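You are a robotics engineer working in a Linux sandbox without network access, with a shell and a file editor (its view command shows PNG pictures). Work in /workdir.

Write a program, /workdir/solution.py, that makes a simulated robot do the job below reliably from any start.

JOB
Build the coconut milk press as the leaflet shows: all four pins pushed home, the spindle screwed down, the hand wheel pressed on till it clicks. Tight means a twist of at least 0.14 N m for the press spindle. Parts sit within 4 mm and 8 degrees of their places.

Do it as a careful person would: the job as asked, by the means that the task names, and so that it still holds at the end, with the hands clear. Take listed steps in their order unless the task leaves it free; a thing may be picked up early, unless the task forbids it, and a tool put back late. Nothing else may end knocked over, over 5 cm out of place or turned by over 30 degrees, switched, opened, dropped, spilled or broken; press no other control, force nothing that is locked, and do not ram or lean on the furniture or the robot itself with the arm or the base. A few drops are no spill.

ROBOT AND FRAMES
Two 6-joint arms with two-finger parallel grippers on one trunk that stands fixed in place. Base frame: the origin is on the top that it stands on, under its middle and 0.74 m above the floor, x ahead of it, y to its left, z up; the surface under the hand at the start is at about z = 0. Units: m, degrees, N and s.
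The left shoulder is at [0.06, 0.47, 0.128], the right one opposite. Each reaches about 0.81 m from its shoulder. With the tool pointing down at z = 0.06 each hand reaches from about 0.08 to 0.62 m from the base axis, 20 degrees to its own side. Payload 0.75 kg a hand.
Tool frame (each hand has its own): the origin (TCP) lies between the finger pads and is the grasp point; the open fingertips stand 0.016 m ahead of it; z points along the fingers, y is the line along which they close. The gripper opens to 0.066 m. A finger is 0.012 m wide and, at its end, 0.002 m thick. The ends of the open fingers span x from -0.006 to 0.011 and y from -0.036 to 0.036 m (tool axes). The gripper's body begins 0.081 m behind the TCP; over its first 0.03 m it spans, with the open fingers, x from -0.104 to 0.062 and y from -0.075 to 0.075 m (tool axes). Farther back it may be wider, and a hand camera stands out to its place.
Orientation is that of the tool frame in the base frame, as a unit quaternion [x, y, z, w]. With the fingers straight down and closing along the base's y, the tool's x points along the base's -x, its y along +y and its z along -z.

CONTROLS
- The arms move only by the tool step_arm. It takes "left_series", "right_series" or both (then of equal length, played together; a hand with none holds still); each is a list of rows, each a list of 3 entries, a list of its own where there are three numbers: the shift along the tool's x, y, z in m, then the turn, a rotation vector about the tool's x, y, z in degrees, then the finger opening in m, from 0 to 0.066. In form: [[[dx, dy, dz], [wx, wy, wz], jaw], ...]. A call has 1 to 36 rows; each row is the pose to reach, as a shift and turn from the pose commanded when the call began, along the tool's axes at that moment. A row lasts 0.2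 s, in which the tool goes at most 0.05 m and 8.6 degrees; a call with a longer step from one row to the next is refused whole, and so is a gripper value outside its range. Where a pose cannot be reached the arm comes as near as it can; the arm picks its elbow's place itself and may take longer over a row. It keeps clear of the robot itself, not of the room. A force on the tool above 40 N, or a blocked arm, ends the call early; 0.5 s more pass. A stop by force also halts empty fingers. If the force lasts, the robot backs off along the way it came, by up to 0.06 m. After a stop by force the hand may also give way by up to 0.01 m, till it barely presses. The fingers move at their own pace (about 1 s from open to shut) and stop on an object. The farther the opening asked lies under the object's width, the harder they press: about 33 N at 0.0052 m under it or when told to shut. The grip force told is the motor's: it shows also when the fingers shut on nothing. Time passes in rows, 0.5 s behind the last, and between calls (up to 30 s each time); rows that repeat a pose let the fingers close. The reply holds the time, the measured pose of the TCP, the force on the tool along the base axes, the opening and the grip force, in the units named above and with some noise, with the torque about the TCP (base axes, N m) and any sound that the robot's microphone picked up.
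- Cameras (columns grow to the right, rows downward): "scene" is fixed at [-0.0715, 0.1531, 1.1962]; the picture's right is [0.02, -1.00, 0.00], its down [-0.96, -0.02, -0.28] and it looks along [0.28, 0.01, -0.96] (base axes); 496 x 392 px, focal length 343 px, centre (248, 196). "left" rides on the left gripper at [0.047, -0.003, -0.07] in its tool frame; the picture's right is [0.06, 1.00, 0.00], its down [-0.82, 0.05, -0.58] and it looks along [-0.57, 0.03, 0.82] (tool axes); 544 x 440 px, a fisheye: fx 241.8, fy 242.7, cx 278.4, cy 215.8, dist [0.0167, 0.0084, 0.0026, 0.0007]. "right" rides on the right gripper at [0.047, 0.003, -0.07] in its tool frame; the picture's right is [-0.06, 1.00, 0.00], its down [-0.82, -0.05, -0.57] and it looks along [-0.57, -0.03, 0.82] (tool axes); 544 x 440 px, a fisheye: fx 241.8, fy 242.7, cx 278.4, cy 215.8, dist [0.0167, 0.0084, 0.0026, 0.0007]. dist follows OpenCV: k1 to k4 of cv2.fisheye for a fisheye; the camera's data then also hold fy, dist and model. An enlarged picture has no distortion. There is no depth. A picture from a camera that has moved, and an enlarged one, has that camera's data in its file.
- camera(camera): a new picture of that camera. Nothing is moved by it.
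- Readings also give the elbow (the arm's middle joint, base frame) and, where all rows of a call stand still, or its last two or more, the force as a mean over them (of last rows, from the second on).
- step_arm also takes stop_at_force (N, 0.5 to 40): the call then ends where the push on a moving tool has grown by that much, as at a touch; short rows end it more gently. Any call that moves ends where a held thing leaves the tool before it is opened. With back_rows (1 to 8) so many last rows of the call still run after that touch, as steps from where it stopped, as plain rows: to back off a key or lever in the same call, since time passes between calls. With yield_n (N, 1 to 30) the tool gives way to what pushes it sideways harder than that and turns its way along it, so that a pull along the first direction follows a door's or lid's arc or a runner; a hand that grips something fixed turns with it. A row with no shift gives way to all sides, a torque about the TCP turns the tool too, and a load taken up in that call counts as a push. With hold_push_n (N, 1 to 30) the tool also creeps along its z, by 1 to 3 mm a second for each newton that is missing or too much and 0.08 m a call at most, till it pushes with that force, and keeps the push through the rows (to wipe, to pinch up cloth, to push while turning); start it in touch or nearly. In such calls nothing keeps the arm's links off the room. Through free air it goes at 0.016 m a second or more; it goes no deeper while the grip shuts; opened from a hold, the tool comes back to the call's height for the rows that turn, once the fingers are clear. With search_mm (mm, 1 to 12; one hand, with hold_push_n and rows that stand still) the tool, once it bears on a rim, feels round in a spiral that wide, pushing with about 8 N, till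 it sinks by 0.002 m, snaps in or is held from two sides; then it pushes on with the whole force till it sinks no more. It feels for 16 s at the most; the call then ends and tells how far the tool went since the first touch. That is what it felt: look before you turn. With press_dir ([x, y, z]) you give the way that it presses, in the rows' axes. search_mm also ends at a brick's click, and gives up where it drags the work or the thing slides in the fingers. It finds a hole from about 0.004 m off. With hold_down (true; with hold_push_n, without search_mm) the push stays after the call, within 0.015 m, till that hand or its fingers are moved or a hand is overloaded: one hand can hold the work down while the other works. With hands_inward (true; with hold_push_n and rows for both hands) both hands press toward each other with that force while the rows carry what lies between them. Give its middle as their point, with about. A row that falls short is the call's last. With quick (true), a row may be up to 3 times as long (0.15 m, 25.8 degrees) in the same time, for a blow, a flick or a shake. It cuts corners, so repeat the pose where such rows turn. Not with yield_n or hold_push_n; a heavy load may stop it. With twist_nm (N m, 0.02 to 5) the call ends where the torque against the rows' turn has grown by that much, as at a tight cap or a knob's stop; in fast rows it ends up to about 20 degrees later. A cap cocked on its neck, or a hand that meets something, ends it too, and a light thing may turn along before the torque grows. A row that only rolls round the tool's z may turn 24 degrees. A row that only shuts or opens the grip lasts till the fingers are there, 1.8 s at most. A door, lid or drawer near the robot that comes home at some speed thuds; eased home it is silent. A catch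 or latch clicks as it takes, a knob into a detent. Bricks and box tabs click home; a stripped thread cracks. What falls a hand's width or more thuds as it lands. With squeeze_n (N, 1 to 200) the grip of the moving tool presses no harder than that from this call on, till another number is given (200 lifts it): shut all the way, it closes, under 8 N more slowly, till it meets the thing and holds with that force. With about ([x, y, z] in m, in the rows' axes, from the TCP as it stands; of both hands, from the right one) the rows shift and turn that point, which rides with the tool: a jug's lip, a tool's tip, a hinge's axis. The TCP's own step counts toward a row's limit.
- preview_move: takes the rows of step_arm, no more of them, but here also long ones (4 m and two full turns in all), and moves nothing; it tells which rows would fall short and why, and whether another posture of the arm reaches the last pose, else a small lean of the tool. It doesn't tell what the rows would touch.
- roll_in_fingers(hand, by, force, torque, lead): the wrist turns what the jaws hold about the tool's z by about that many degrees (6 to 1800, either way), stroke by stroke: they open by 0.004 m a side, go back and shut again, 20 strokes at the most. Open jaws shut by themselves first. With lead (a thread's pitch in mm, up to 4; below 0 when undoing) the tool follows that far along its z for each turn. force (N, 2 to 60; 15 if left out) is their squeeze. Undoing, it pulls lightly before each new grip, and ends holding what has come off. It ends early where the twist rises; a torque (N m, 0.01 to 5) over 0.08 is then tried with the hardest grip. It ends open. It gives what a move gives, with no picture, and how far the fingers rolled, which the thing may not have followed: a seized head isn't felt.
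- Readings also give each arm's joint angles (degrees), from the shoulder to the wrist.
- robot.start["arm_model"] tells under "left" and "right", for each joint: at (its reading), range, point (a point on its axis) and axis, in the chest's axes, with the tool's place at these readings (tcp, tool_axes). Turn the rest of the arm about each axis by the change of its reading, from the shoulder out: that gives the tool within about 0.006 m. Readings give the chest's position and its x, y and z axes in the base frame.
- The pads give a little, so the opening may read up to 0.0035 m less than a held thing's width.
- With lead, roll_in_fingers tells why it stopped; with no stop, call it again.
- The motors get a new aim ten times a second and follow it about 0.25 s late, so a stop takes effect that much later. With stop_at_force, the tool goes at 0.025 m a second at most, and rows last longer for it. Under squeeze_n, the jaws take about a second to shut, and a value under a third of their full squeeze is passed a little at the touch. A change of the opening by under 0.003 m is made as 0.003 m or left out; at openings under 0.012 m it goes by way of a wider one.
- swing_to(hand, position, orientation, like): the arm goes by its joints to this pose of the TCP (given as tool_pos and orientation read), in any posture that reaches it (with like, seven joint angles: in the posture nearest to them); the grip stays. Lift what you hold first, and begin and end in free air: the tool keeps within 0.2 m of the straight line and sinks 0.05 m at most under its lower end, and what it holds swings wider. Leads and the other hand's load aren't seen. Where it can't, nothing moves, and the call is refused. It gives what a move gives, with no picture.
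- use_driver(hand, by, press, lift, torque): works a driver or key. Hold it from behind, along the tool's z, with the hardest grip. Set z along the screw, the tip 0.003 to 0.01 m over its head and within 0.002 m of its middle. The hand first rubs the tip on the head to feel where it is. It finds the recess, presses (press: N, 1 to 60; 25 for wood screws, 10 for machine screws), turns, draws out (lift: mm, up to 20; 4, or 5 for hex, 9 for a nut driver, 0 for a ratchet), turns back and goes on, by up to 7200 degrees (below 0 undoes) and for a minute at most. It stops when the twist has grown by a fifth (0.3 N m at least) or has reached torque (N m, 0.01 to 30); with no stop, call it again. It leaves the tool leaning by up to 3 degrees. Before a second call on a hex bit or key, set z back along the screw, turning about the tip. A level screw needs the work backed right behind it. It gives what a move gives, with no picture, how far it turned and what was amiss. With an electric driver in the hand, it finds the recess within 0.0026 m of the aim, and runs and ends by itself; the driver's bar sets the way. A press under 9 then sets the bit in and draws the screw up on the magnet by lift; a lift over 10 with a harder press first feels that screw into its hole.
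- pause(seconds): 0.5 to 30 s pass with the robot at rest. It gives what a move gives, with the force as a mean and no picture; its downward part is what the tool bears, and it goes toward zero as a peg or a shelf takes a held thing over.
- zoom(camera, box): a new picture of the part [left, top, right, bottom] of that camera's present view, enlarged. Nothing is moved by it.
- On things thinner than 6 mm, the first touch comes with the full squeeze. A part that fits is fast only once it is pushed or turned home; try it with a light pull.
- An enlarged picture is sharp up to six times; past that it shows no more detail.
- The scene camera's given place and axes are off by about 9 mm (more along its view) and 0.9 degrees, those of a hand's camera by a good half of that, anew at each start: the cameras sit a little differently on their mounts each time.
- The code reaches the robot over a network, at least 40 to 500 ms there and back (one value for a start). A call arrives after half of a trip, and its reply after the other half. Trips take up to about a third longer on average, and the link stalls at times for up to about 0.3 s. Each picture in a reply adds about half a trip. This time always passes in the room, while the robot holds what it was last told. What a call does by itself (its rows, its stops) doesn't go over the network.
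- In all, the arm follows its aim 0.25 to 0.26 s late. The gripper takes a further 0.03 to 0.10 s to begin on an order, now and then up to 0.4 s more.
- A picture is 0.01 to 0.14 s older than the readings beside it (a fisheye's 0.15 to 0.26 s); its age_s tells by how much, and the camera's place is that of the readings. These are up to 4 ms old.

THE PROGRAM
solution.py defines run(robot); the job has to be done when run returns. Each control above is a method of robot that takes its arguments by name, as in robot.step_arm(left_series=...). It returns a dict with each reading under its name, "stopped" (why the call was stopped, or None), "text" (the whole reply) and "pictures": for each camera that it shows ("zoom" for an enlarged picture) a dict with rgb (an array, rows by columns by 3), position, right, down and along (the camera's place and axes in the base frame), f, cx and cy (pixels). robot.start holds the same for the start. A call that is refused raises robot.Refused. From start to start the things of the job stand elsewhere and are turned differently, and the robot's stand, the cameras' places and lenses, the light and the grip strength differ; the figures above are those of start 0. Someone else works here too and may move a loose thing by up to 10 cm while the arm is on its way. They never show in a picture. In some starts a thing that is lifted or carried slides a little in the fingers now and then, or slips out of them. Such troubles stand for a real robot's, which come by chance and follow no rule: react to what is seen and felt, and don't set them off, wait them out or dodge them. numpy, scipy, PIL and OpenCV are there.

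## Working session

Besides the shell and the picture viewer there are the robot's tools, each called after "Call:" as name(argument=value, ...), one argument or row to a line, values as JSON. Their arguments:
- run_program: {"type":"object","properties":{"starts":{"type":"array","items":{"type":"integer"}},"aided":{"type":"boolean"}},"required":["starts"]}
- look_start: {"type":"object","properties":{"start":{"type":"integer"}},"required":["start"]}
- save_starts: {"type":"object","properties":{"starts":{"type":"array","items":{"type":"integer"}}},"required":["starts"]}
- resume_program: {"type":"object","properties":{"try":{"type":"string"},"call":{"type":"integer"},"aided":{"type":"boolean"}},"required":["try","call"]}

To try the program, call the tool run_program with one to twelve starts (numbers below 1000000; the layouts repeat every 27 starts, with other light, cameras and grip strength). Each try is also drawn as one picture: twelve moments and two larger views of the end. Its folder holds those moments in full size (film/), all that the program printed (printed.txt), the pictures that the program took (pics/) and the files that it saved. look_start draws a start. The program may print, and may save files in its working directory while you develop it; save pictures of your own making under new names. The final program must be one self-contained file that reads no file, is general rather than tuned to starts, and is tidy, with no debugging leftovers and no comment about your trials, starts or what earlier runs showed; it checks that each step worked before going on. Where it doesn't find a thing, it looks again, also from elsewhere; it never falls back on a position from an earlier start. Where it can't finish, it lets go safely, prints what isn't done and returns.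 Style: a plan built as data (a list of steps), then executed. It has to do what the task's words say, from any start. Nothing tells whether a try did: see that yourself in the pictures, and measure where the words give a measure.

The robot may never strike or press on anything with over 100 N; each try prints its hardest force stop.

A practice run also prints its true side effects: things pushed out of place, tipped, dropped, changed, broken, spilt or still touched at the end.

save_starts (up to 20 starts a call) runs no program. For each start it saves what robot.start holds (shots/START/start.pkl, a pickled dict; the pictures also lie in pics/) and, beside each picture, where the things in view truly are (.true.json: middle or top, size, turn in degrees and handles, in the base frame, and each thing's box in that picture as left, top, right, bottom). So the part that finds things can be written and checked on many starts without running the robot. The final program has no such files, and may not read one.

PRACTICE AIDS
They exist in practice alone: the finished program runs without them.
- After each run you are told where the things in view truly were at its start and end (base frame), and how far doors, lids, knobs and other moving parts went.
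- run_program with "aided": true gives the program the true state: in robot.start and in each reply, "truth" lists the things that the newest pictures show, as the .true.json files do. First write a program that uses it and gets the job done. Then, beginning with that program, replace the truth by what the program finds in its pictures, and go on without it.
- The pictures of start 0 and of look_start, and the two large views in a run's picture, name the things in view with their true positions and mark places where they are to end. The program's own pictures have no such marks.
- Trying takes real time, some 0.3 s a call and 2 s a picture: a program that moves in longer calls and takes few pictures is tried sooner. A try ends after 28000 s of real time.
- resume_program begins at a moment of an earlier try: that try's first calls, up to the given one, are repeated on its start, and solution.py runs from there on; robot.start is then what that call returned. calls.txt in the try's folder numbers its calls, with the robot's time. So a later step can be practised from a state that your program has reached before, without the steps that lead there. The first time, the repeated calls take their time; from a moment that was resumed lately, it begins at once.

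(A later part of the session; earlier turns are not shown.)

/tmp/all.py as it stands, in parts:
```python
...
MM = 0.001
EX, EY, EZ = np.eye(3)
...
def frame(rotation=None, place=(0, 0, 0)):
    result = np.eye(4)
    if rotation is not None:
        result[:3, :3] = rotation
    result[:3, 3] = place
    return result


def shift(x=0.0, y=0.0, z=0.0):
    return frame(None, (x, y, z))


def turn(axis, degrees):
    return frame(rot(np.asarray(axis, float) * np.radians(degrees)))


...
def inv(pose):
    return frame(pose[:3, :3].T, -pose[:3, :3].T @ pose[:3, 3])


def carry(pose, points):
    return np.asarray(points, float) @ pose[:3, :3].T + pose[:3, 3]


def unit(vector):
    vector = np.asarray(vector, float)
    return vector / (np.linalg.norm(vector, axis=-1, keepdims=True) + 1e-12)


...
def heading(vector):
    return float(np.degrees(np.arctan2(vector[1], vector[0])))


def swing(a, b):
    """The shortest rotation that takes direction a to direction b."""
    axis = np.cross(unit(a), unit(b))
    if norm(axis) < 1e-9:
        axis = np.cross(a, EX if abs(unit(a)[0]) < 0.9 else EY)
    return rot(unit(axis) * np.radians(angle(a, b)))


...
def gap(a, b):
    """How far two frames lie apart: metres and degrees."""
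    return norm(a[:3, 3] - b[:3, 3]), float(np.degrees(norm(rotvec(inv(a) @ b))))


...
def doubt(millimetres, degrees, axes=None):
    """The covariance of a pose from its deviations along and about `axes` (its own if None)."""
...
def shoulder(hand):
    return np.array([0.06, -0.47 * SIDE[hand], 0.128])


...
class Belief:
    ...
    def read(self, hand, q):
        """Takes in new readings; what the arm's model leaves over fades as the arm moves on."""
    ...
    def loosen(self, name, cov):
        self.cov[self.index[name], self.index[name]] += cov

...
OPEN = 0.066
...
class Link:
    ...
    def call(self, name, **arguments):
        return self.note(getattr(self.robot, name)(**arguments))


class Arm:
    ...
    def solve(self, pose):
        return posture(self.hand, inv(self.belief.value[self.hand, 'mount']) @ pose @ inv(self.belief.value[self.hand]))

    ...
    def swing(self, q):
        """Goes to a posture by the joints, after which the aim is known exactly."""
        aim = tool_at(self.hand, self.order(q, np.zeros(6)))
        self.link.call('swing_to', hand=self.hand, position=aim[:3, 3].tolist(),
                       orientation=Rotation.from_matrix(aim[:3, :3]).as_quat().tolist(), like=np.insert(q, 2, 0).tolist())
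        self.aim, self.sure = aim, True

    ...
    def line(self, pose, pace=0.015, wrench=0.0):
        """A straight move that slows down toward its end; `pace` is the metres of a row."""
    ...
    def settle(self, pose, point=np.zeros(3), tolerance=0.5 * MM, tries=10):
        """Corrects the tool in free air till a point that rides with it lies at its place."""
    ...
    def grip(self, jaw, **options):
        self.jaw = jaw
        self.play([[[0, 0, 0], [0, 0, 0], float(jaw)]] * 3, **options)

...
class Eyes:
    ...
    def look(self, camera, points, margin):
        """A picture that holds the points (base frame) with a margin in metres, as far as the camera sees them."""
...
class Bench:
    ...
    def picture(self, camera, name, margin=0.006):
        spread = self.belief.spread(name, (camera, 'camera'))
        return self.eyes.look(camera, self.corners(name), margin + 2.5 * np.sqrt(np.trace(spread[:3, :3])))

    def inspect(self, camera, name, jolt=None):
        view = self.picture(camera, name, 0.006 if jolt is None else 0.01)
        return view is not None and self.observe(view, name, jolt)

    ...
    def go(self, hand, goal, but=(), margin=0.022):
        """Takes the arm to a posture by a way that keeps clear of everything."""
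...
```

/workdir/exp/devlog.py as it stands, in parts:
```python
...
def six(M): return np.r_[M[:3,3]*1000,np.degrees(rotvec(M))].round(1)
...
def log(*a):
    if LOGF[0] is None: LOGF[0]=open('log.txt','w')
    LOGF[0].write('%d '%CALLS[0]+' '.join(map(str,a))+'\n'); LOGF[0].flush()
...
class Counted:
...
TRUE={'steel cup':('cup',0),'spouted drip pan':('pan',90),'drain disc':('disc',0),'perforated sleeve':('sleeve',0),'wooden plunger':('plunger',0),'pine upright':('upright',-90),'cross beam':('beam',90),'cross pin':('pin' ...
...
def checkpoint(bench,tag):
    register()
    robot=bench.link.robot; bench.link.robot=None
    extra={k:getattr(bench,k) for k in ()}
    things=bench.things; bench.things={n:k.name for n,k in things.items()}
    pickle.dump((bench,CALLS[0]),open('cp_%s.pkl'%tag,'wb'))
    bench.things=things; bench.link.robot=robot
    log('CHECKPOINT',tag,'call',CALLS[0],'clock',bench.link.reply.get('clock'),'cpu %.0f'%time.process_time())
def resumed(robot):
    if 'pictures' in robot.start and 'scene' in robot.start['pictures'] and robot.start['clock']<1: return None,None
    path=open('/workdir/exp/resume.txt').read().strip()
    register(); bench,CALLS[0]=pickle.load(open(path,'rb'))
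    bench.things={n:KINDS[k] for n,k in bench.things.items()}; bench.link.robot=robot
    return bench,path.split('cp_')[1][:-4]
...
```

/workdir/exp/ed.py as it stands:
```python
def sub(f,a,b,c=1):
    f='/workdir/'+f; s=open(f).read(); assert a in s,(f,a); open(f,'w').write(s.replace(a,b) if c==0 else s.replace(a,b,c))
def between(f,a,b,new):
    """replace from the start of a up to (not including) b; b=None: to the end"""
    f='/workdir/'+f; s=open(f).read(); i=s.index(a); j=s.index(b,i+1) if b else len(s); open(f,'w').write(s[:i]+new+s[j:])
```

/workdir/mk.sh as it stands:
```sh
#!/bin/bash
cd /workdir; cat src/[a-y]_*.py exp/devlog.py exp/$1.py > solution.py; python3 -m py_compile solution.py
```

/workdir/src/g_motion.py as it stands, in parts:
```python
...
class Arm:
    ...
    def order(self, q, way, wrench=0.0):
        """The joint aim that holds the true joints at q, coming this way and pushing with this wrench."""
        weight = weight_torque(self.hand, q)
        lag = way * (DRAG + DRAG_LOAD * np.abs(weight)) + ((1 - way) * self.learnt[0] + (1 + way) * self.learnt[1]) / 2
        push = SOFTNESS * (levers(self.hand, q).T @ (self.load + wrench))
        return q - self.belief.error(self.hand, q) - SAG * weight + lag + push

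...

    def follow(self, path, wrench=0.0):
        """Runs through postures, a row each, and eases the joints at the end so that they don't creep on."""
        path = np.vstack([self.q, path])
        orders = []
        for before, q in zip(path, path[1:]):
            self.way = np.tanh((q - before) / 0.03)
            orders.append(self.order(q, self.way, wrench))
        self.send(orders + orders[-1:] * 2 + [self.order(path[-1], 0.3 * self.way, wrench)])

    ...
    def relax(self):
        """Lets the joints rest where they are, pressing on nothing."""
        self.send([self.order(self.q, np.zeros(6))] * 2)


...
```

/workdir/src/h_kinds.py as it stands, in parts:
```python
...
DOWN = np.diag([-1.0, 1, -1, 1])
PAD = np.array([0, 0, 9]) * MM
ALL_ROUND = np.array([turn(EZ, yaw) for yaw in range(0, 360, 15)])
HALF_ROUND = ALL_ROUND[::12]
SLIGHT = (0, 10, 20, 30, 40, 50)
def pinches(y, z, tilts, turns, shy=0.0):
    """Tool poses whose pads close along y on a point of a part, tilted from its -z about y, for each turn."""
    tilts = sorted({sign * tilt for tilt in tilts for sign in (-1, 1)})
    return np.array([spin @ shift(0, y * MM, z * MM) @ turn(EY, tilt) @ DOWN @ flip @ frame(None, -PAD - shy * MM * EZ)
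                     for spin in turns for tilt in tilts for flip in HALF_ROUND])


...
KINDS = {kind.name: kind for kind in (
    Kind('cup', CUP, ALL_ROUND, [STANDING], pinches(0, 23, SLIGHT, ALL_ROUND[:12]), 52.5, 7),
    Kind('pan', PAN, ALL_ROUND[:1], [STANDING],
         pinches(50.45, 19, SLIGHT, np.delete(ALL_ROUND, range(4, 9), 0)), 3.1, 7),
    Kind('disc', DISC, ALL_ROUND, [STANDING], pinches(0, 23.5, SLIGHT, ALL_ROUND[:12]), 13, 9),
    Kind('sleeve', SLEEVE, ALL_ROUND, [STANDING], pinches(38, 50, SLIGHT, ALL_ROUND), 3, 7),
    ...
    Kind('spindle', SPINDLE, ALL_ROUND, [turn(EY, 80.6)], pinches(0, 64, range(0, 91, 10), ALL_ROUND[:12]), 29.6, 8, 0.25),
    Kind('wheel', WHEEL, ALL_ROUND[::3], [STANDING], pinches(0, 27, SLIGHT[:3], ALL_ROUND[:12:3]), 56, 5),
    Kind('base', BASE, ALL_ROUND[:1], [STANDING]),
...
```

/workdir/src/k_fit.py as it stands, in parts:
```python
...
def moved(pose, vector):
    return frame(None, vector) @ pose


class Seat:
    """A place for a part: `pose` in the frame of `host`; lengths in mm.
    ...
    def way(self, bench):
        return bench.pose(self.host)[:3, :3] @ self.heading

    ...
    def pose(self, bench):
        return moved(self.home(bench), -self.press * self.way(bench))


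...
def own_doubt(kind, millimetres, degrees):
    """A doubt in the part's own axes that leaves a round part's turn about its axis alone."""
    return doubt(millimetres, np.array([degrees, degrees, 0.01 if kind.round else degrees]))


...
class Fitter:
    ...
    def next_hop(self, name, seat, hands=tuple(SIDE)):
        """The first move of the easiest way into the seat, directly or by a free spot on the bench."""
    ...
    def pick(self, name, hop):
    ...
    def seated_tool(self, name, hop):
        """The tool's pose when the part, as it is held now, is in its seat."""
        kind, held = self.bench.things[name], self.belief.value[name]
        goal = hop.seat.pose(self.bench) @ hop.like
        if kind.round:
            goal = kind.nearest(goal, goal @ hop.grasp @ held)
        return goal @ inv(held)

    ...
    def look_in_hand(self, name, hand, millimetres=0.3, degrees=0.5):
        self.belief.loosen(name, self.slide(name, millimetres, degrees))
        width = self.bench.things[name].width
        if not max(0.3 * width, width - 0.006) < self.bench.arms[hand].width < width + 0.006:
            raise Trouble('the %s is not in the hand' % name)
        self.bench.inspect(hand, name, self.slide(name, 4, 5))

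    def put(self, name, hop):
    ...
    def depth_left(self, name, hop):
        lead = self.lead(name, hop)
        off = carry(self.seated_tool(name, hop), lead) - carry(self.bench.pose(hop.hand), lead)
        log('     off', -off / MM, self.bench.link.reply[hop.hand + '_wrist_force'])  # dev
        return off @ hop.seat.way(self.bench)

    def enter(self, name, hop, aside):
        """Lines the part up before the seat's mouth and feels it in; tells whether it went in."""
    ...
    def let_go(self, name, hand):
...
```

View /workdir/runs/019_start1/film.png

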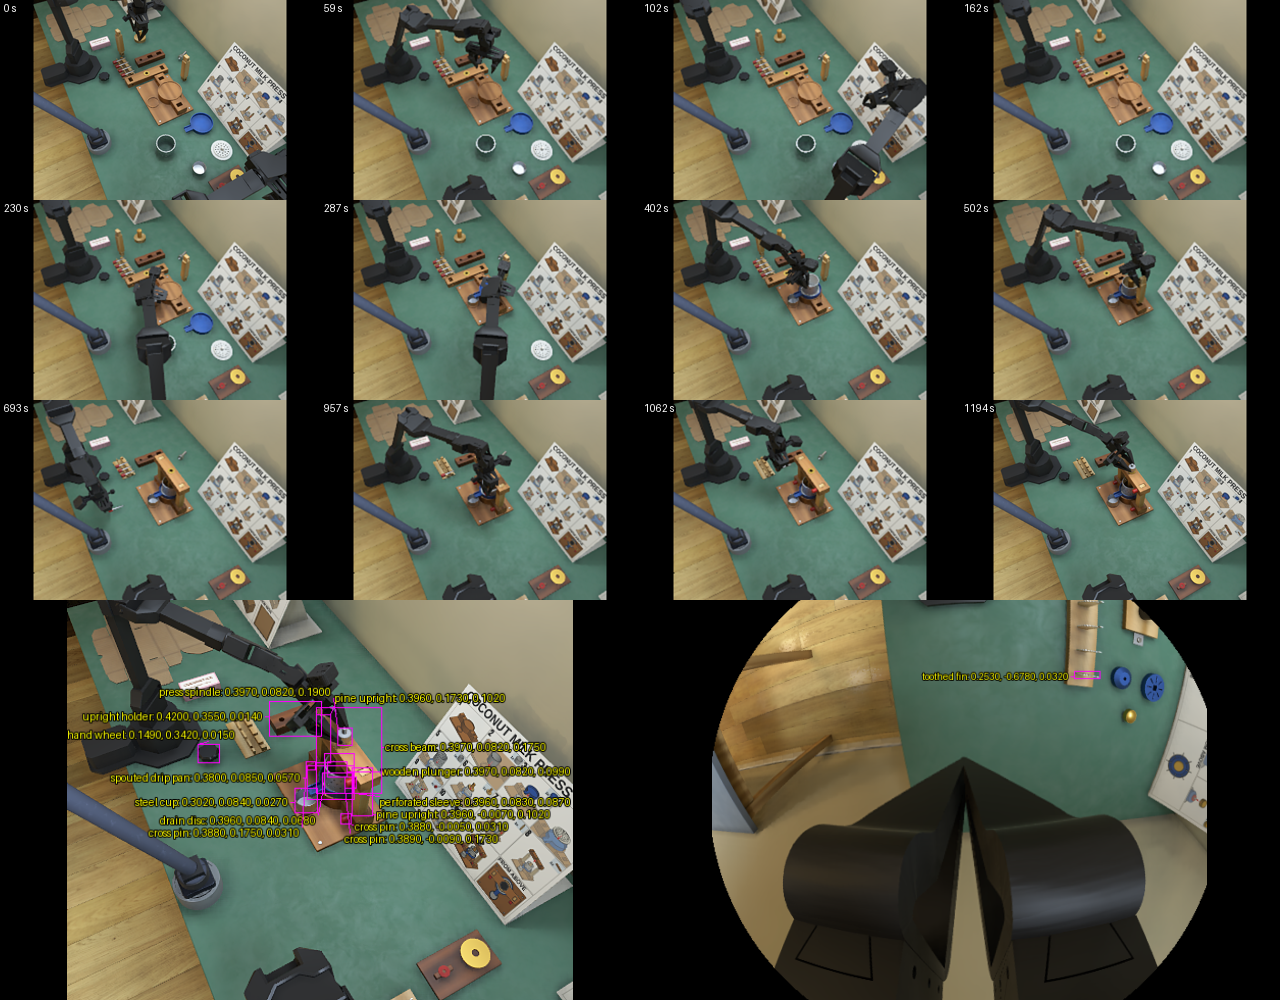

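```bash
cd /workdir
cat > exp/r4.py <<'E'


def tr(bench,*names):
    bench.picture('scene','beam')
    for t in bench.link.robot.truth:
        if t['name'] in names: log('   TRUE',t['name'],t['centre'],t['yaw'],t['tilt'],t['foot_top_z'])
def run(robot):
    robot=Counted(robot)
    bench,tag=resumed(robot)
    fitter=Fitter(bench); name='spindle'; hop=bench.hop
    hand=hop.hand; arm=bench.arms[hand]; way=hop.seat.way(bench)
    for k in (2,5):
        left=fitter.depth_left(name,hop)
        arm.line(moved(fitter.seated_tool(name,hop),-way*(left-0.002)),0.004,np.r_[way*k,0,0,0])
    fitter.depth_left(name,hop); tr(bench,'press spindle','cross beam')
    fitter.let_go(name,hand); arm.grip(OPEN)
    tr(bench,'press spindle','cross beam')
    bench.inspect(hand,'beam',doubt(2,1)); bench.inspect(hand,name,own_doubt(KINDS[name],3,3))
    P=bench.pose(name); P=frame(swing(P[:3,2],EZ)@P[:3,:3],P[:3,3]); log('spindle',six(P))
    G=P@pinches(0,65,[0],ALL_ROUND[:12])
    q=arm.solve(G); i=np.nanargmin(np.abs(q[:,5])); log('q',q[i])
    g=G[i]; up=moved(g,0.03*EZ-0.015*unit((g[:3,3]-shoulder(hand))*(1,1,0)))@np.eye(4)
    tilt=frame(None,g[:3,3])@turn(np.cross(EZ,unit((g[:3,3]-shoulder(hand))*(1,1,0))),-15)@frame(None,-g[:3,3])
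    bench.go(hand,arm.solve(tilt@g@shift(z=-0.045)))
    bench.inspect(hand,'beam'); bench.inspect(hand,name)
    arm.jaw=0.046
    arm.line(tilt@g); arm.line(g); arm.settle(g,PAD,0.6*MM,5); log('at',six(inv(g)@arm.pose))
    checkpoint(bench,'over')
    for by in (360,720,1800):
        r=bench.link.call('roll_in_fingers',hand=hand,by=by,force=15,torque=0.2,lead=3.0)
        log('roll',by,r['stopped'],six(inv(g)@arm.pose),[l for l in r['text'].split('\n') if not l.startswith(('left_','right_','chest'))],r['left_wrist_torque'],r['left_wrist_force'])
        tr(bench,'press spindle','cross beam')
    checkpoint(bench,'rolled')
E
./mk.sh r4; echo /workdir/runs/019_start1/cp_down.pkl > exp/resume.txt
```

```text
(no output)
```

Call:
resume_program(
  try="019_start1",
  call=613,
  aided=true,
)

```text
start 1: the program ran to its end; ended at 1314 s after 24 calls; force stops 0; side effects: mp spindle is still touched; picture: runs/020_start1/film.png
truly, at the start (base frame, m): steel cup middle [0.317, -0.297, 0.017], turned 131.0 degrees; spouted drip pan middle [0.429, -0.122, 0.011], turned -93.0 degrees; drain disc middle [0.453, -0.27, 0.015], turned -27.0 degrees; perforated sleeve middle [0.243, -0.152, 0.029], turned -3.0 degrees; wooden plunger middle [0.442, 0.534, 0.035], turned -132.0 degrees; pine upright middle [0.513, 0.145, 0.086], turned -172.0 degrees; pine upright middle [0.297, 0.467, 0.086], turned -169.0 degrees; cross beam middle [0.349, 0.251, 0.016], turned -1.0 degrees; cross pin middle [0.264, 0.418, 0.014], turned -88.0 degrees; cross pin middle [0.265, 0.382, 0.014], turned -88.0 degrees; cross pin middle [0.267, 0.346, 0.014], turned -88.0 degrees; cross pin middle [0.268, 0.31, 0.014], turned -88.0 degrees; press spindle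 middle [0.591, 0.291, 0.013], turned -23.0 degrees; hand wheel middle [0.149, 0.342, 0.015], turned -87.0 degrees; steel spindle middle [0.385, -0.545, 0.085], turned -90.0 degrees; brass back plate middle [0.435, -0.395, 0.02], turned 0.0 degrees
truly, at the end (base frame, m): steel cup middle [0.302, 0.084, 0.027], turned 180.0 degrees; spouted drip pan middle [0.38, 0.085, 0.057], turned -90.0 degrees; drain disc middle [0.396, 0.084, 0.068], turned -40.0 degrees; perforated sleeve middle [0.396, 0.083, 0.087], turned 36.0 degrees; wooden plunger middle [0.397, 0.082, 0.099], turned 178.0 degrees; pine upright middle [0.395, -0.005, 0.102], turned 90.0 degrees; pine upright middle [0.395, 0.175, 0.102], turned 90.0 degrees; cross beam middle [0.394, 0.085, 0.174], turned -90.0 degrees; cross pin middle [0.388, -0.006, 0.03], turned -90.0 degrees; cross pin middle [0.388, 0.175, 0.03], turned -90.0 degrees; cross pin middle [0.386, -0.005, 0.172], turned -90.0 degrees; cross pin middle [0.385, 0.175, 0.172], turned -90.0 degrees; press spindle middle [0.394, 0.085, 0.189], turned -51.0 degrees; hand wheel middle [0.149, 0.342, 0.015], turned -87.0 degrees; toothed fin middle [0.253, -0.678, 0.032], turned 180.0 degrees; toothed fin middle [0.253, -0.64, 0.032], turned 180.0 degrees
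truly, parts that move: brown mailer right inner wall turns from 90 (shut) to 0 (open) degrees: 0 at the start, 0 to 0 on the way, 0 at the end; brown mailer right wall top turns from 90 (shut) to 0 (open) degrees: 0 at the start, 0 to 0 on the way, 0 at the end; brown mailer right lid wing turns from 90 (shut) to 0 (open) degrees: 0 at the start, 0 to 0 on the way, 0 at the end; brown mailer right back ear turns from 90 (shut) to 0 (open) degrees: 0 at the start, 0 to 0 on the way, 0 at the end
```

```bash
cd /workdir; cat > lg.sh <<'E'
#!/bin/bash
# lg.sh RUN [from-pattern] [width]
sed -n "/${2:-.}/,\$p" /workdir/runs/$1*/log.txt | sed -E 's/np.float64\(([^)]*)\)/\1/g; s/ +/ /g; s/\[ /[/g' | cut -c1-${3:-170}
E
./lg.sh 020 . 700
```

```text
613 off [-1.9 -1.1 -39. ] [-0.7, 2.0, 4.5]
614 off [-1.7 -1.8 -38.5] [-1.2, 1.8, 2.5]
615 off [-0.8 -0.7 -38.7] [-1.0, 1.5, 0.9]
616 TRUE cross beam [0.398, 0.082, 0.175] -90.0 1 [0.158, 0.191]
616 TRUE press spindle [0.398, 0.082, 0.19] 109.0 1 [0.147, 0.233]
621 TRUE cross beam [0.395, 0.084, 0.174] -90.0 0 [0.158, 0.19]
621 TRUE press spindle [0.395, 0.084, 0.189] 109.0 0 [0.146, 0.232]
622 see#0 left beam q0.71 w321 s2.4 [-0.5 -0.3 -0.2 0.1 -0.1 0.1] 
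623 see#1 left spindle q0.40 w126 s0.9 [-0. 0.4 0.4 0.3 -1.1 -0. ] 
623 spindle [394.1 84.4 146.8 0. 0. -60.5]
623 q [50. 34.7 40.3 -0.5 105. 4.4]
623 go left 3 [50. 19. 59. -1. 87. 5.]
625 see#2 left beam q0.73 w460 s3.3 [0.2 -0.7 1.4 -0.1 -0. 0.1] 
626 see#3 left spindle q0.39 w149 s1.8 [-0.2 -0.1 -0.2 0.2 0.4 0. ] 
631 at [0.4 -0.6 0.8 -0.3 0.1 -0.1]
631 CHECKPOINT over call 631 clock 1222.5 cpu 2
632 roll 360 the arm has no room for the strokes [3.1 -0.1 -5. -0.4 -1.4 -178.5] ['clock: 1256.9', 'fingers rolled: 163.0', 'strokes: 5', 'stopped: the arm has no room for the strokes'] [0.12, 0.18, 0.31] [2.5, -4.4, 2.9]
633 TRUE cross beam [0.395, 0.085, 0.174] -90.0 0 [0.158, 0.19]
633 TRUE press spindle [0.395, 0.085, 0.189] -51.0 0 [0.146, 0.232]
634 roll 720 the arm has no room for the strokes [4.3 -0.7 -5.8 1.1 1.7 172.9] ['clock: 1285.8', 'fingers rolled: 3.0', 'strokes: 3', 'stopped: the arm has no room for the strokes'] [-0.28, -0.24, 0.04] [-12.0, 14.5, -6.8]
635 TRUE cross beam [0.395, 0.085, 0.174] -91.0 0 [0.158, 0.19]
635 TRUE press spindle [0.395, 0.085, 0.189] -51.0 0 [0.146, 0.232]
636 roll 1800 the arm has no room for the strokes [5.4 -0.4 -2.1 -2. -2.2 -178.4] ['clock: 1313.7', 'fingers rolled: 3.0', 'strokes: 3', 'stopped: the arm has no room for the strokes'] [-0.26, -0.23, 0.3] [-8.6, 10.1, -1.9]
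637 TRUE cross beam [0.394, 0.085, 0.174] -90.0 0 [0.158, 0.19]
637 TRUE press spindle [0.394, 0.085, 0.189] -51.0 0 [0.146, 0.232]
637 CHECKPOINT rolled call 637 clock 1313.7 cpu 2
```

```bash
cd /workdir; python3 - <<'E'
exec(open('/workdir/exp/ed.py').read())
sub('src/g_motion.py',"def follow(self, path, wrench=0.0):","def follow(self, path, wrench=0.0, **options):")
sub('src/g_motion.py',"[self.order(path[-1], 0.3 * self.way, wrench)])","[self.order(path[-1], 0.3 * self.way, wrench)], **options)")
E
cat > exp/r5.py <<'E'


def tr(bench,*names):
    bench.picture('scene','beam')
    for t in bench.link.robot.truth:
        if t['name'] in names: log('   TRUE',t['name'],t['centre'],t['yaw'],t['tilt'],t['foot_top_z'])
def run(robot):
    robot=Counted(robot)
    bench,tag=resumed(robot)
    fitter=Fitter(bench); name='spindle'; hand='left'; arm=bench.arms[hand]
    P=bench.pose(name); x,y,z=P[:3,3]
    home=heading(shoulder(hand)-P[:3,3])
    def tool(phi,z): return shift(x,y,z+0.068)@turn(EZ,home+phi)@turn(EY,28)@DOWN@flip@frame(None,-PAD)
    flip=min(HALF_ROUND,key=lambda f:gap(turn(EZ,home)@DOWN@f,arm.pose)[1])
    arm.line(tool(0,z))
    for phi in range(-90,91,30): log(phi,arm.solve(tool(phi,z)))
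    def arc(a,b,z0,z1,wrench=0.0,**o):
        n=int(abs(b-a)/6.5)+2; parts=(1-np.cos(np.arange(1,n+1)/n*np.pi))/4+np.arange(1,n+1)/n/2
        arm.follow(arm.solve(np.array([tool(a+(b-a)*p,z0+(z1-z0)*p) for p in parts])),wrench,**o)
    at=0
    for k in range(16):
        arc(at,65,z,z); arm.settle(tool(65,z),PAD,0.7*MM,2)
        arm.grip(0.0); before=arm.pose
        try: arc(65,-65,z,z-0.001,np.r_[0,0,-3,0,0,0],twist_nm=0.15); at=-65
        except Trouble as e:
            at=65-gap(before,arm.pose)[1]; log('STOP',e,at)
        r=bench.link.reply
        log('stroke',k,six(inv(tool(at,z))@arm.pose),'dz %.1f'%((carry(arm.pose,PAD)[2]-carry(before,PAD)[2])/MM),r['left_wrist_torque'],r['left_wrist_force'],r['left_width'])
        if not arm.sure: arm.swing(arm.q)
        arm.relax(); arm.grip(0.042)
        tr(bench,'press spindle')
        bench.inspect(hand,'beam'); bench.inspect(hand,name,own_doubt(KINDS[name],np.array([.5,.5,2]),0.5))
        bench.belief.loosen(name,own_doubt(KINDS[name],np.array([.2,.2,1]),0.2))
        z=bench.pose(name)[2,3]; log('z %.1f'%(z/MM))
        checkpoint(bench,'s%d'%k)
        if at>-60: break
E
./mk.sh r5; echo /workdir/runs/020_start1/cp_over.pkl > exp/resume.txt
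```

```text
(no output)
```

Call:
resume_program(
  try="020_start1",
  call=631,
  aided=true,
)

```text
start 1: the program ran to its end; ended at 1579 s after 153 calls; force stops 0; side effects: none; picture: runs/021_start1/film.png
truly, at the start (base frame, m): steel cup middle [0.317, -0.297, 0.017], turned 131.0 degrees; spouted drip pan middle [0.429, -0.122, 0.011], turned -93.0 degrees; drain disc middle [0.453, -0.27, 0.015], turned -27.0 degrees; perforated sleeve middle [0.243, -0.152, 0.029], turned -3.0 degrees; wooden plunger middle [0.442, 0.534, 0.035], turned -132.0 degrees; pine upright middle [0.513, 0.145, 0.086], turned -172.0 degrees; pine upright middle [0.297, 0.467, 0.086], turned -169.0 degrees; cross beam middle [0.349, 0.251, 0.016], turned -1.0 degrees; cross pin middle [0.264, 0.418, 0.014], turned -88.0 degrees; cross pin middle [0.265, 0.382, 0.014], turned -88.0 degrees; cross pin middle [0.267, 0.346, 0.014], turned -88.0 degrees; cross pin middle [0.268, 0.31, 0.014], turned -88.0 degrees; press spindle middle [0.591, 0.291, 0.013], turned -23.0 degrees; hand wheel middle [0.149, 0.342, 0.015], turned -87.0 degrees; steel spindle middle [0.385, -0.545, 0.085], turned -90.0 degrees; brass back plate middle [0.435, -0.395, 0.02], turned 0.0 degrees
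truly, at the end (base frame, m): steel cup middle [0.302, 0.084, 0.027], turned 180.0 degrees; spouted drip pan middle [0.38, 0.085, 0.057], turned -90.0 degrees; drain disc middle [0.396, 0.084, 0.068], turned -40.0 degrees; perforated sleeve middle [0.396, 0.083, 0.087], turned 36.0 degrees; wooden plunger middle [0.397, 0.082, 0.099], turned 178.0 degrees; pine upright middle [0.395, -0.005, 0.102], turned 90.0 degrees; pine upright middle [0.395, 0.175, 0.102], turned 90.0 degrees; cross beam middle [0.395, 0.084, 0.174], turned -90.0 degrees; cross pin middle [0.388, -0.005, 0.03], turned -90.0 degrees; cross pin middle [0.388, 0.175, 0.03], turned -90.0 degrees; cross pin middle [0.388, -0.006, 0.172], turned -89.0 degrees; cross pin middle [0.388, 0.174, 0.172], turned -89.0 degrees; press spindle middle [0.395, 0.084, 0.179], turned -169.0 degrees; hand wheel middle [0.149, 0.342, 0.015], turned -87.0 degrees; toothed fin middle [0.253, -0.678, 0.032], turned 180.0 degrees; upright holder middle [0.42, 0.355, 0.014], turned -90.0 degrees
```

```bash
cd /workdir; ./lg.sh 021 . 200 | grep -v "CHECKP\|see#.*beam"
```

```text
632 -90 [39.1 35.6 42.7 28.2 105. -93.3]
632 -60 [39.6 21.8 65.6 25.9 82.8 -70.6]
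632 -30 [43.6 13.1 78.5 16.9 65.9 -39.4]
632 0 [50.2 10.1 82.8 -1.1 59.1 1.4]
632 30 [56.8 13.5 78.1 -18.6 66.7 41.7]
632 60 [60.5 22.4 64.8 -27. 84. 72.2]
632 90 [60.9 36.6 41.2 -29. 106.4 94.5]
637 stroke 0 [2.5 0.3 -1.3 -0.2 -0.4 -0.2] dz -0.7 [-0.23, -0.05, 0.14] [-6.4, 7.6, -0.1] 0.0288
640 TRUE press spindle [0.396, 0.084, 0.189] -20.0 0 [0.146, 0.232]
642 see#1 left spindle q0.44 w144 s3.4 [0.6 0.5 -0.5 -0.1 0.2 0. ] 
642 z 146.6
646 stroke 1 [0.9 0.7 0.3 0.1 -0.6 -0.1] dz -0.9 [-0.24, 0.05, 0.01] [-4.3, 4.1, 0.5] 0.0288
649 TRUE press spindle [0.396, 0.084, 0.188] -150.0 0 [0.145, 0.231]
651 see#3 left spindle q0.49 w145 s1.9 [0.1 0.3 -0.8 -0.2 0.2 0. ] 
651 z 145.8
655 stroke 2 [1. 0.1 -0.4 -0.1 -0.4 -0.3] dz -0.8 [-0.28, -0.04, 0.13] [-6.4, 5.3, -0.4] 0.0288
658 TRUE press spindle [0.396, 0.084, 0.187] 80.0 0 [0.144, 0.23]
660 see#5 left spindle q0.47 w146 s0.9 [-0. -0. -0.7 -0.1 0.1 -0. ] 
660 z 145.1
665 stroke 3 [1. -0.2 -0.3 -0.2 -0.6 -0.3] dz -0.8 [-0.25, -0.12, 0.18] [-8.3, 6.5, -0.2] 0.029
668 TRUE press spindle [0.395, 0.084, 0.187] -50.0 0 [0.144, 0.23]
670 see#7 left spindle q0.46 w139 s0.7 [-0. 0.1 -0.7 0.1 -0. -0. ] 
670 z 144.5
675 stroke 4 [1.5 0.2 0.5 0.1 0.1 0.1] dz -0.6 [-0.31, -0.25, 0.13] [-8.9, 8.7, -0.6] 0.029
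678 TRUE press spindle [0.395, 0.084, 0.186] -179.0 0 [0.143, 0.229]
680 see#9 left spindle q0.49 w143 s0.8 [-0.1 0. -0.7 -0.1 0.1 -0. ] 
680 z 143.8
685 stroke 5 [0.7 0.7 0.3 0.1 -0.4 -0.1] dz -0.5 [-0.08, 0.05, 0.03] [1.8, -1.6, 5.2] 0.0288
688 TRUE press spindle [0.395, 0.084, 0.185] 52.0 0 [0.142, 0.228]
690 see#11 left spindle q0.46 w144 s0.7 [-0.1 0. -0.7 0. 0. -0. ] 
690 z 143.1
694 stroke 6 [0.8 -0.1 0.7 -0.1 -0. 0. ] dz -0.9 [-0.38, -0.15, 0.14] [-9.3, 6.3, 0.4] 0.0288
697 TRUE press spindle [0.395, 0.084, 0.185] -78.0 0 [0.142, 0.228]
699 see#13 left spindle q0.48 w142 s0.8 [-0. 0. -0.8 -0. 0.1 -0. ] 
699 z 142.3
703 stroke 7 [1.6 0.7 0.9 0.2 -0.1 -0.1] dz -0.8 [0.15, 0.34, -0.19] [5.2, -4.3, 7.5] 0.0288
706 TRUE press spindle [0.395, 0.084, 0.184] 151.0 0 [0.141, 0.227]
708 see#15 left spindle q0.51 w143 s0.7 [-0.1 -0. -0.7 0. -0. -0. ] 
708 z 141.7
712 stroke 8 [0.4 -0.2 -0.4 -0. -0.3 0.1] dz -0.9 [-0.31, -0.03, 0.15] [-6.6, 5.7, -0.4] 0.0291
715 TRUE press spindle [0.395, 0.084, 0.183] 21.0 0 [0.14, 0.226]
717 see#17 left spindle q0.47 w141 s0.6 [-0. -0. -0.6 0. 0. -0. ] 
717 z 141.1
722 stroke 9 [1.1 0.4 0.9 0.2 -0. 0.1] dz -0.7 [-0.36, -0.2, 0.09] [-6.6, 4.4, -0.3] 0.0288
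725 TRUE press spindle [0.395, 0.084, 0.183] -108.0 0 [0.14, 0.226]
727 see#19 left spindle q0.49 w144 s0.7 [-0. 0. -0.7 0. 0.1 -0. ] 
727 z 140.4
731 stroke 10 [1. 0.1 0.3 0. 0. 0.2] dz -0.8 [-0.39, -0.26, 0.15] [-9.0, 7.1, 0.4] 0.0288
734 TRUE press spindle [0.395, 0.084, 0.182] 122.0 0 [0.139, 0.225]
736 see#21 left spindle q0.49 w141 s0.8 [-0.1 -0. -0.8 -0. -0. -0. ] 
736 z 139.6
741 stroke 11 [0.4 0.1 -0.1 0.1 -0.1 0.1] dz -0.8 [0.15, 0.34, -0.16] [7.3, -4.9, 10.0] 0.0288
744 TRUE press spindle [0.396, 0.084, 0.181] -9.0 0 [0.138, 0.224]
746 see#23 left spindle q0.47 w142 s0.8 [-0.1 -0.1 -0.7 0. 0. -0. ] 
746 z 138.9
750 stroke 12 [-0.1 -0. 0.1 0.2 -0.4 0.1] dz -1.0 [-0.18, -0.05, 0.05] [0.7, -0.7, 3.9] 0.029
753 TRUE press spindle [0.395, 0.084, 0.181] -140.0 0 [0.138, 0.224]
755 see#25 left spindle q0.45 w144 s0.7 [0. 0.1 -0.7 0. -0.1 -0. ] 
755 z 138.3
760 stroke 13 [0.2 -0.3 -0.5 -0.2 -0.3 0. ] dz -0.6 [-0.09, 0.06, 0.07] [-3.0, 1.6, 0.8] 0.029
763 TRUE press spindle [0.395, 0.084, 0.18] 90.0 0 [0.137, 0.223]
765 see#27 left spindle q0.49 w143 s0.7 [0. 0. -0.7 -0. 0.1 0. ] 
765 z 137.6
769 stroke 14 [0.5 0.1 0.7 0.1 -0.3 0. ] dz -0.7 [-0.27, -0.12, 0.09] [-1.5, 2.0, 0.8] 0.0288
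772 TRUE press spindle [0.395, 0.085, 0.179] -39.0 0 [0.136, 0.222]
774 see#29 left spindle q0.44 w142 s0.7 [-0.1 -0. -0.7 -0. 0. -0. ] 
774 z 137.0
779 stroke 15 [-0.1 -1. -0.6 -0. -0.3 0.2] dz -0.8 [-0.01, 0.22, -0.08] [2.7, -3.5, 3.6] 0.0288
782 TRUE press spindle [0.395, 0.084, 0.179] -169.0 0 [0.136, 0.222]
784 see#31 left spindle q0.44 w140 s0.7 [-0. 0.1 -0.7 0. 0.1 -0. ] 
784 z 136.3
```

```bash
cd /workdir; python3 - <<'E'
s=open('exp/r5.py').read()
s=s.replace("    flip=min(HALF_ROUND,key=lambda f:gap(turn(EZ,home)@DOWN@f,arm.pose)[1])\n    arm.line(tool(0,z))\n    for phi in range(-90,91,30): log(phi,arm.solve(tool(phi,z)))\n","    flip=min(HALF_ROUND,key=lambda f:gap(turn(EZ,home-65)@DOWN@f,arm.pose)[1])\n")
s=s.replace("    at=0\n    for k in range(16):","    at=-65\n    for k in range(16,24):")
s+='''    arc(at,50,z,z); arm.settle(tool(50,z),PAD,0.7*MM,2); arm.grip(0.0)
    for k in range(1,16):
        arc(50-3*k+3,50-3*k,z,z); r=bench.link.reply
        log('step',k,'lag %.1f'%(six(inv(tool(50-3*k,z))@arm.pose)[5]),'tau',np.round(np.array(r['left_wrist_torque'])*100),r['left_wrist_force'],(arm.q-arm.solve(tool(50-3*k,z))).round(1))
        if k%3==0: tr(bench,'press spindle')
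    arm.relax(); arm.grip(0.042); tr(bench,'press spindle','cross beam')
'''
open('exp/r6.py','w').write(s)
E
./mk.sh r6; echo /workdir/runs/021_start1/cp_s15.pkl > exp/resume.txt
```

```text
(no output)
```

Call:
resume_program(
  try="021_start1",
  call=784,
  aided=true,
)

```text
start 1: the program ran to its end; ended at 1640 s after 37 calls; force stops 0; side effects: none; picture: runs/022_start1/film.png
truly, at the start (base frame, m): steel cup middle [0.317, -0.297, 0.017], turned 131.0 degrees; spouted drip pan middle [0.429, -0.122, 0.011], turned -93.0 degrees; drain disc middle [0.453, -0.27, 0.015], turned -27.0 degrees; perforated sleeve middle [0.243, -0.152, 0.029], turned -3.0 degrees; wooden plunger middle [0.442, 0.534, 0.035], turned -132.0 degrees; pine upright middle [0.513, 0.145, 0.086], turned -172.0 degrees; pine upright middle [0.297, 0.467, 0.086], turned -169.0 degrees; cross beam middle [0.349, 0.251, 0.016], turned -1.0 degrees; cross pin middle [0.264, 0.418, 0.014], turned -88.0 degrees; cross pin middle [0.265, 0.382, 0.014], turned -88.0 degrees; cross pin middle [0.267, 0.346, 0.014], turned -88.0 degrees; cross pin middle [0.268, 0.31, 0.014], turned -88.0 degrees; press spindle middle [0.591, 0.291, 0.013], turned -23.0 degrees; hand wheel middle [0.149, 0.342, 0.015], turned -87.0 degrees; steel spindle middle [0.385, -0.545, 0.085], turned -90.0 degrees; brass back plate middle [0.435, -0.395, 0.02], turned 0.0 degrees
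truly, at the end (base frame, m): steel cup middle [0.302, 0.084, 0.027], turned 180.0 degrees; spouted drip pan middle [0.38, 0.085, 0.057], turned -90.0 degrees; drain disc middle [0.396, 0.084, 0.068], turned -40.0 degrees; perforated sleeve middle [0.396, 0.083, 0.087], turned 36.0 degrees; wooden plunger middle [0.397, 0.082, 0.099], turned 178.0 degrees; pine upright middle [0.395, -0.005, 0.102], turned 90.0 degrees; pine upright middle [0.395, 0.175, 0.102], turned 90.0 degrees; cross beam middle [0.395, 0.085, 0.174], turned -90.0 degrees; cross pin middle [0.388, -0.005, 0.03], turned -90.0 degrees; cross pin middle [0.388, 0.175, 0.03], turned -90.0 degrees; cross pin middle [0.387, -0.005, 0.172], turned -89.0 degrees; cross pin middle [0.386, 0.175, 0.172], turned -89.0 degrees; press spindle middle [0.395, 0.085, 0.178], turned 107.0 degrees; hand wheel middle [0.149, 0.342, 0.015], turned -87.0 degrees; toothed fin middle [0.253, -0.678, 0.032], turned 180.0 degrees; upright holder middle [0.42, 0.355, 0.014], turned -90.0 degrees
```

```bash
cd /workdir; ./lg.sh 022 . 200 | grep -v "CHECKP\|see#"; grep -v "^left_\|^right_\|^chest\|^clock\|^#\|times; it\|^left joints" runs/022*/texts.txt | sort | uniq -c
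```

```text
788 STOP the left arm was stopped: stopped in row 14 (left hand): the torque grew by the amount asked; the commanded pose is now the measured one -14.145749391722433
788 stroke 16 [0.6 0.7 0.9 0.2 0.2 -0.3] dz -1.1 [0.17, 0.21, -0.21] [1.0, -1.0, 5.3] 0.0288
792 TRUE press spindle [0.395, 0.084, 0.178] 110.0 0 [0.135, 0.221]
794 z 135.8
799 step 1 lag -0.5 tau [14. 2. 23.] [-0.3, -0.8, 0.9] [-0.1 -0.2 0.1 -0.1 -0.1 0.4]
800 step 2 lag -0.9 tau [37. 14. 47.] [2.7, -7.7, 4.0] [-0.1 -0.2 0. -0.1 -0. 0.8]
801 step 3 lag -1.0 tau [38. 9. 48.] [1.3, -4.8, 2.3] [-0. -0.1 -0.1 -0.2 0.2 1. ]
802 TRUE press spindle [0.395, 0.085, 0.179] 106.0 0 [0.136, 0.222]
803 step 4 lag -0.8 tau [38. 19. 40.] [3.8, -8.9, 4.2] [-0.1 -0.2 0.1 -0. -0.2 0.6]
804 step 5 lag -0.5 tau [9. 2. 16.] [2.6, -3.8, 1.1] [-0.2 -0.2 0.1 0.2 -0.2 0.2]
805 step 6 lag -0.6 tau [6. -6. 27.] [2.7, -5.1, 2.5] [-0.2 -0. -0.1 0. -0.1 0.4]
806 TRUE press spindle [0.395, 0.085, 0.179] 106.0 0 [0.136, 0.222]
807 step 7 lag -1.1 tau [34. 16. 51.] [3.7, -7.0, 4.6] [-0.1 0.1 -0.3 -0. 0.2 1. ]
808 step 8 lag -1.3 tau [-5. 0. 39.] [1.6, -4.2, 1.4] [-0.2 0. -0.2 0.1 -0. 1. ]
809 step 9 lag -1.2 tau [-24. -14. 25.] [0.6, -1.5, -2.3] [-0.3 0. -0.2 0.3 -0. 0.8]
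810 TRUE press spindle [0.394, 0.085, 0.179] 106.0 0 [0.136, 0.222]
811 step 10 lag -1.2 tau [-11. -2. 30.] [-0.1, -1.3, -0.6] [-0.1 -0.1 -0. -0. -0. 1.1]
812 step 11 lag -0.8 tau [-25. -13. 24.] [-1.2, 1.6, -0.1] [-0.1 -0.1 0.1 -0. -0.1 0.7]
813 step 12 lag -0.5 tau [11. 5. 21.] [3.8, -4.2, 2.9] [-0.1 0. -0.2 -0. -0. 0.4]
814 TRUE press spindle [0.395, 0.085, 0.179] 106.0 0 [0.136, 0.222]
815 step 13 lag -0.3 tau [13. -6. 21.] [1.8, -4.8, 1.3] [-0.2 -0.2 0.1 0.2 -0.2 0. ]
816 step 14 lag -1.0 tau [5. 6. 35.] [5.3, -6.3, 3.9] [-0.1 -0. -0. -0.1 -0.2 0.9]
817 step 15 lag -1.2 tau [-19. -26. 30.] [-2.4, 1.7, 1.0] [-0.1 -0.2 0.1 -0. -0. 1.1]
818 TRUE press spindle [0.395, 0.085, 0.179] 106.0 0 [0.136, 0.222]
821 TRUE cross beam [0.395, 0.085, 0.174] -90.0 0 [0.158, 0.19]
821 TRUE press spindle [0.395, 0.085, 0.178] 107.0 0 [0.135, 0.221]
      1 stopped in row 14 (left hand): the torque grew by the amount asked; the commanded pose is now the measured one
```

```bash
cd /workdir
python3 - <<'E'
exec(open('/workdir/exp/ed.py').read())
sub('src/h_kinds.py',"pinches(0, 27, SLIGHT[:3], ALL_ROUND[:12:3])","pinches(0, 23, SLIGHT[:5], ALL_ROUND[:12:3])")
E
cat > exp/r7.py <<'E'


def seat_at(x, y, z): return shift(x*MM,y*MM,z*MM)
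def tr(bench,*names):
    bench.picture('scene','beam')
    for t in bench.link.robot.truth:
        if t['name'] in names: log('   TRUE',t['name'],t['centre'],t['yaw'],t['tilt'],t['foot_top_z'])
def run(robot):
    robot=Counted(robot)
    bench,tag=resumed(robot)
    fitter=Fitter(bench); name='wheel'; arm=bench.arms['left']
    arm.line(arm.pose@shift(z=-0.04)); arm.grip(OPEN)
    v=bench.eyes.look('left',carry(bench.pose('spindle'),[(0,0,0.08)]),0.015); cv2.imwrite('stub.png',v.rgb[:,:,::-1])
    seat=Seat('spindle',seat_at(0,0,72.3+9.7),4,1.2)
    for attempt in range(3):
        hop=fitter.next_hop(name,seat)
        fitter.pick(name,hop)
        if hop.seat is seat: break
        fitter.put(name,hop)
        bench.arms[hop.hand].grip(OPEN)
        bench.inspect(hop.hand, name, own_doubt(bench.things[name], 3, 5))
    hand=hop.hand; arm=bench.arms[hand]; way=seat.way(bench)
    bench.go(hand, arm.solve(moved(fitter.seated_tool(name, hop), -way * (seat.depth + 0.025))))
    fitter.look_in_hand(name, hand); bench.inspect(hand, 'beam'); bench.inspect(hand, seat.host)
    bench.hop=hop
    checkpoint(bench,'above')
    log('enter',fitter.enter(name,hop,np.zeros(3))); tr(bench,'hand wheel')
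    for k in range(6):
        left=fitter.depth_left(name,hop)
        arm.line(moved(fitter.seated_tool(name,hop),-way*(left-0.002)),0.004,np.r_[way*k*1.5,0,0,0])
        tr(bench,'hand wheel')
    fitter.depth_left(name,hop)
    fitter.look_in_hand(name, hand)
    fitter.depth_left(name,hop)
    log('q',arm.q)
    checkpoint(bench,'down')
E
./mk.sh r7; echo /workdir/runs/022_start1/cp_s16.pkl > exp/resume.txt; grep CHECKP runs/022*/log.txt
```

```text
794 CHECKPOINT s16 call 794 clock 1597.4 cpu 2
```

Call:
resume_program(
  try="022_start1",
  call=794,
  aided=true,
)

```text
start 1: the program ran to its end; ended at 1671 s after 50 calls; force stops 0; side effects: mp wheel is still touched; picture: runs/023_start1/film.png
truly, at the start (base frame, m): steel cup middle [0.317, -0.297, 0.017], turned 131.0 degrees; spouted drip pan middle [0.429, -0.122, 0.011], turned -93.0 degrees; drain disc middle [0.453, -0.27, 0.015], turned -27.0 degrees; perforated sleeve middle [0.243, -0.152, 0.029], turned -3.0 degrees; wooden plunger middle [0.442, 0.534, 0.035], turned -132.0 degrees; pine upright middle [0.513, 0.145, 0.086], turned -172.0 degrees; pine upright middle [0.297, 0.467, 0.086], turned -169.0 degrees; cross beam middle [0.349, 0.251, 0.016], turned -1.0 degrees; cross pin middle [0.264, 0.418, 0.014], turned -88.0 degrees; cross pin middle [0.265, 0.382, 0.014], turned -88.0 degrees; cross pin middle [0.267, 0.346, 0.014], turned -88.0 degrees; cross pin middle [0.268, 0.31, 0.014], turned -88.0 degrees; press spindle middle [0.591, 0.291, 0.013], turned -23.0 degrees; hand wheel middle [0.149, 0.342, 0.015], turned -87.0 degrees; steel spindle middle [0.385, -0.545, 0.085], turned -90.0 degrees; brass back plate middle [0.435, -0.395, 0.02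], turned 0.0 degrees
truly, at the end (base frame, m): steel cup middle [0.302, 0.084, 0.027], turned 180.0 degrees; spouted drip pan middle [0.38, 0.085, 0.057], turned -90.0 degrees; drain disc middle [0.396, 0.084, 0.068], turned -40.0 degrees; perforated sleeve middle [0.396, 0.083, 0.087], turned 36.0 degrees; wooden plunger middle [0.397, 0.082, 0.099], turned 178.0 degrees; pine upright middle [0.396, -0.005, 0.102], turned 90.0 degrees; pine upright middle [0.397, 0.175, 0.102], turned 90.0 degrees; cross beam middle [0.398, 0.084, 0.174], turned -90.0 degrees; cross pin middle [0.388, -0.006, 0.031], turned -90.0 degrees; cross pin middle [0.388, 0.174, 0.031], turned -90.0 degrees; cross pin middle [0.391, -0.006, 0.173], turned -89.0 degrees; cross pin middle [0.391, 0.174, 0.173], turned -89.0 degrees; press spindle middle [0.398, 0.084, 0.178], turned 111.0 degrees; hand wheel middle [0.399, 0.084, 0.224], turned 41.0 degrees; toothed fin middle [0.253, -0.678, 0.032], turned 180.0 degrees; toothed fin middle [0.253, -0.64, 0.032], turned 180.0 degrees
```

```bash
cd /workdir; ./lg.sh 023 . 200;  grep -v "^left_\|^right_\|^chest\|^clock\|^#\|times; it\|^left joints" runs/023*/texts.txt | sort | uniq -c
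```

```text
797 hops wheel [('l', 'spindle', 3.0), ('r', 'spindle', inf)] tilt 20
797 go left 3 [41. -15. 142. 11. 70. -152.]
800 see#0 left wheel q0.69 w280 s1.9 [-0. -0.5 1. -0. 0. 0.1] 
803 see#1 left wheel q0.68 w280 s0.8 [-0.1 0.2 0. 0. 0. -0. ] 
808 at grasp [-1.3 1.1 -11.9 0.2 -0.2 0.2]
809 gripped 0.0536 32.7
811 see#2 left wheel q0.68 w235 s1.4 [-0.8 -1.4 0.1 -0. 0. -0.3] 
811 in hand [-3.4 -2.7 -11.1 -0. -0.2 0. ] 0.0536 origin [7.6 -0.5 42.6] axis [-34.4 -0.2 -93.9]
811 go left 3 [48. 17. 58. 5. 85. -12.]
813 see#3 left wheel q0.71 w245 s0.3 [0. 0.1 0. 0.1 0. -0.1] 
814 see#4 left beam q0.55 w318 s1.9 [-0.1 0. -0.4 -0. 0.1 -0.1] 
815 see#5 left spindle q0.49 w141 s0.8 [-0.1 -0.1 0.4 0.1 0.1 0. ] 
815 CHECKPOINT above call 815 clock 1634.2 cpu 2
817 see#6 left wheel q0.71 w248 s0.2 [-0. 0. 0. 0. 0. 0.] 
818 see#7 left spindle q0.51 w100 s0.6 [0.1 0.1 0.2 0. -0. 0. ] 
828 hover 10 [0. 0. 0.]
828 off [-0.1 -2.3 6.4] [-8.6, 9.4, -7.9]
829 off [-0.4 -2.2 -0.5] [-5.4, 6.2, -7.2]
830 see#8 left wheel q0.69 w243 s1.0 [1.5 1.6 -0.2 3.5 -3.4 -0.1] JOLT
830 off [-0.5 -0.3 -0.1] [-5.4, 6.2, -7.2]
830 enter True
831 TRUE hand wheel [0.395, 0.084, 0.233] 40.0 5 [0.216, 0.251]
831 off [-0.5 -0.3 -0.1] [-5.4, 6.2, -7.2]
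833 TRUE hand wheel [0.395, 0.085, 0.232] 41.0 2 [0.216, 0.248]
833 off [-0.6 -0.8 -1.7] [-5.6, 5.8, -6.8]
835 TRUE hand wheel [0.395, 0.085, 0.226] 40.0 3 [0.209, 0.242]
835 off [-2.9 1.1 -8.2] [0.4, -1.2, 3.4]
837 TRUE hand wheel [0.394, 0.086, 0.225] 41.0 1 [0.21, 0.241]
837 off [-1.4 1.1 -8.3] [-7.8, 8.1, -7.4]
839 TRUE hand wheel [0.4, 0.082, 0.225] 41.0 1 [0.209, 0.241]
839 off [3.8 -3.2 -8.6] [6.6, -3.5, 13.3]
841 TRUE hand wheel [0.394, 0.085, 0.225] 40.0 0 [0.209, 0.24]
841 off [-2.4 -0.6 -9.1] [-6.7, 7.8, -3.1]
843 TRUE hand wheel [0.399, 0.084, 0.225] 41.0 1 [0.209, 0.24]
843 off [3.3 -1.4 -9.3] [5.9, -4.1, 15.0]
844 see#9 left wheel q0.71 w240 s1.7 [0.1 -0.2 0.5 -0.1 -0.4 -0. ] 
844 off [4.2 -1.3 -9.1] [5.9, -4.1, 15.0]
844 q [47.1 13. 72.3 5.8 71.1 -13.8]
844 CHECKPOINT down call 844 clock 1669.9 cpu 3
      1 left hand out of reach, approached as far as the arm can: row 1 (row 1: the arm would meet the robot's body; short by 0.003 m and 0.0 degrees)
      1 left hand out of reach, approached as far as the arm can: row 1 (row 1: the arm would meet the robot's body; short by 0.003 m and 1.0 degrees)
      1 left hand out of reach, approached as far as the arm can: row 1 (row 1: the arm would meet the robot's body; short by 0.006 m and 1.0 degrees)
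      1 left hand out of reach, approached as far as the arm can: row 1 (row 1: the arm would meet the robot's body; short by 0.007 m and 1.0 degrees)
```

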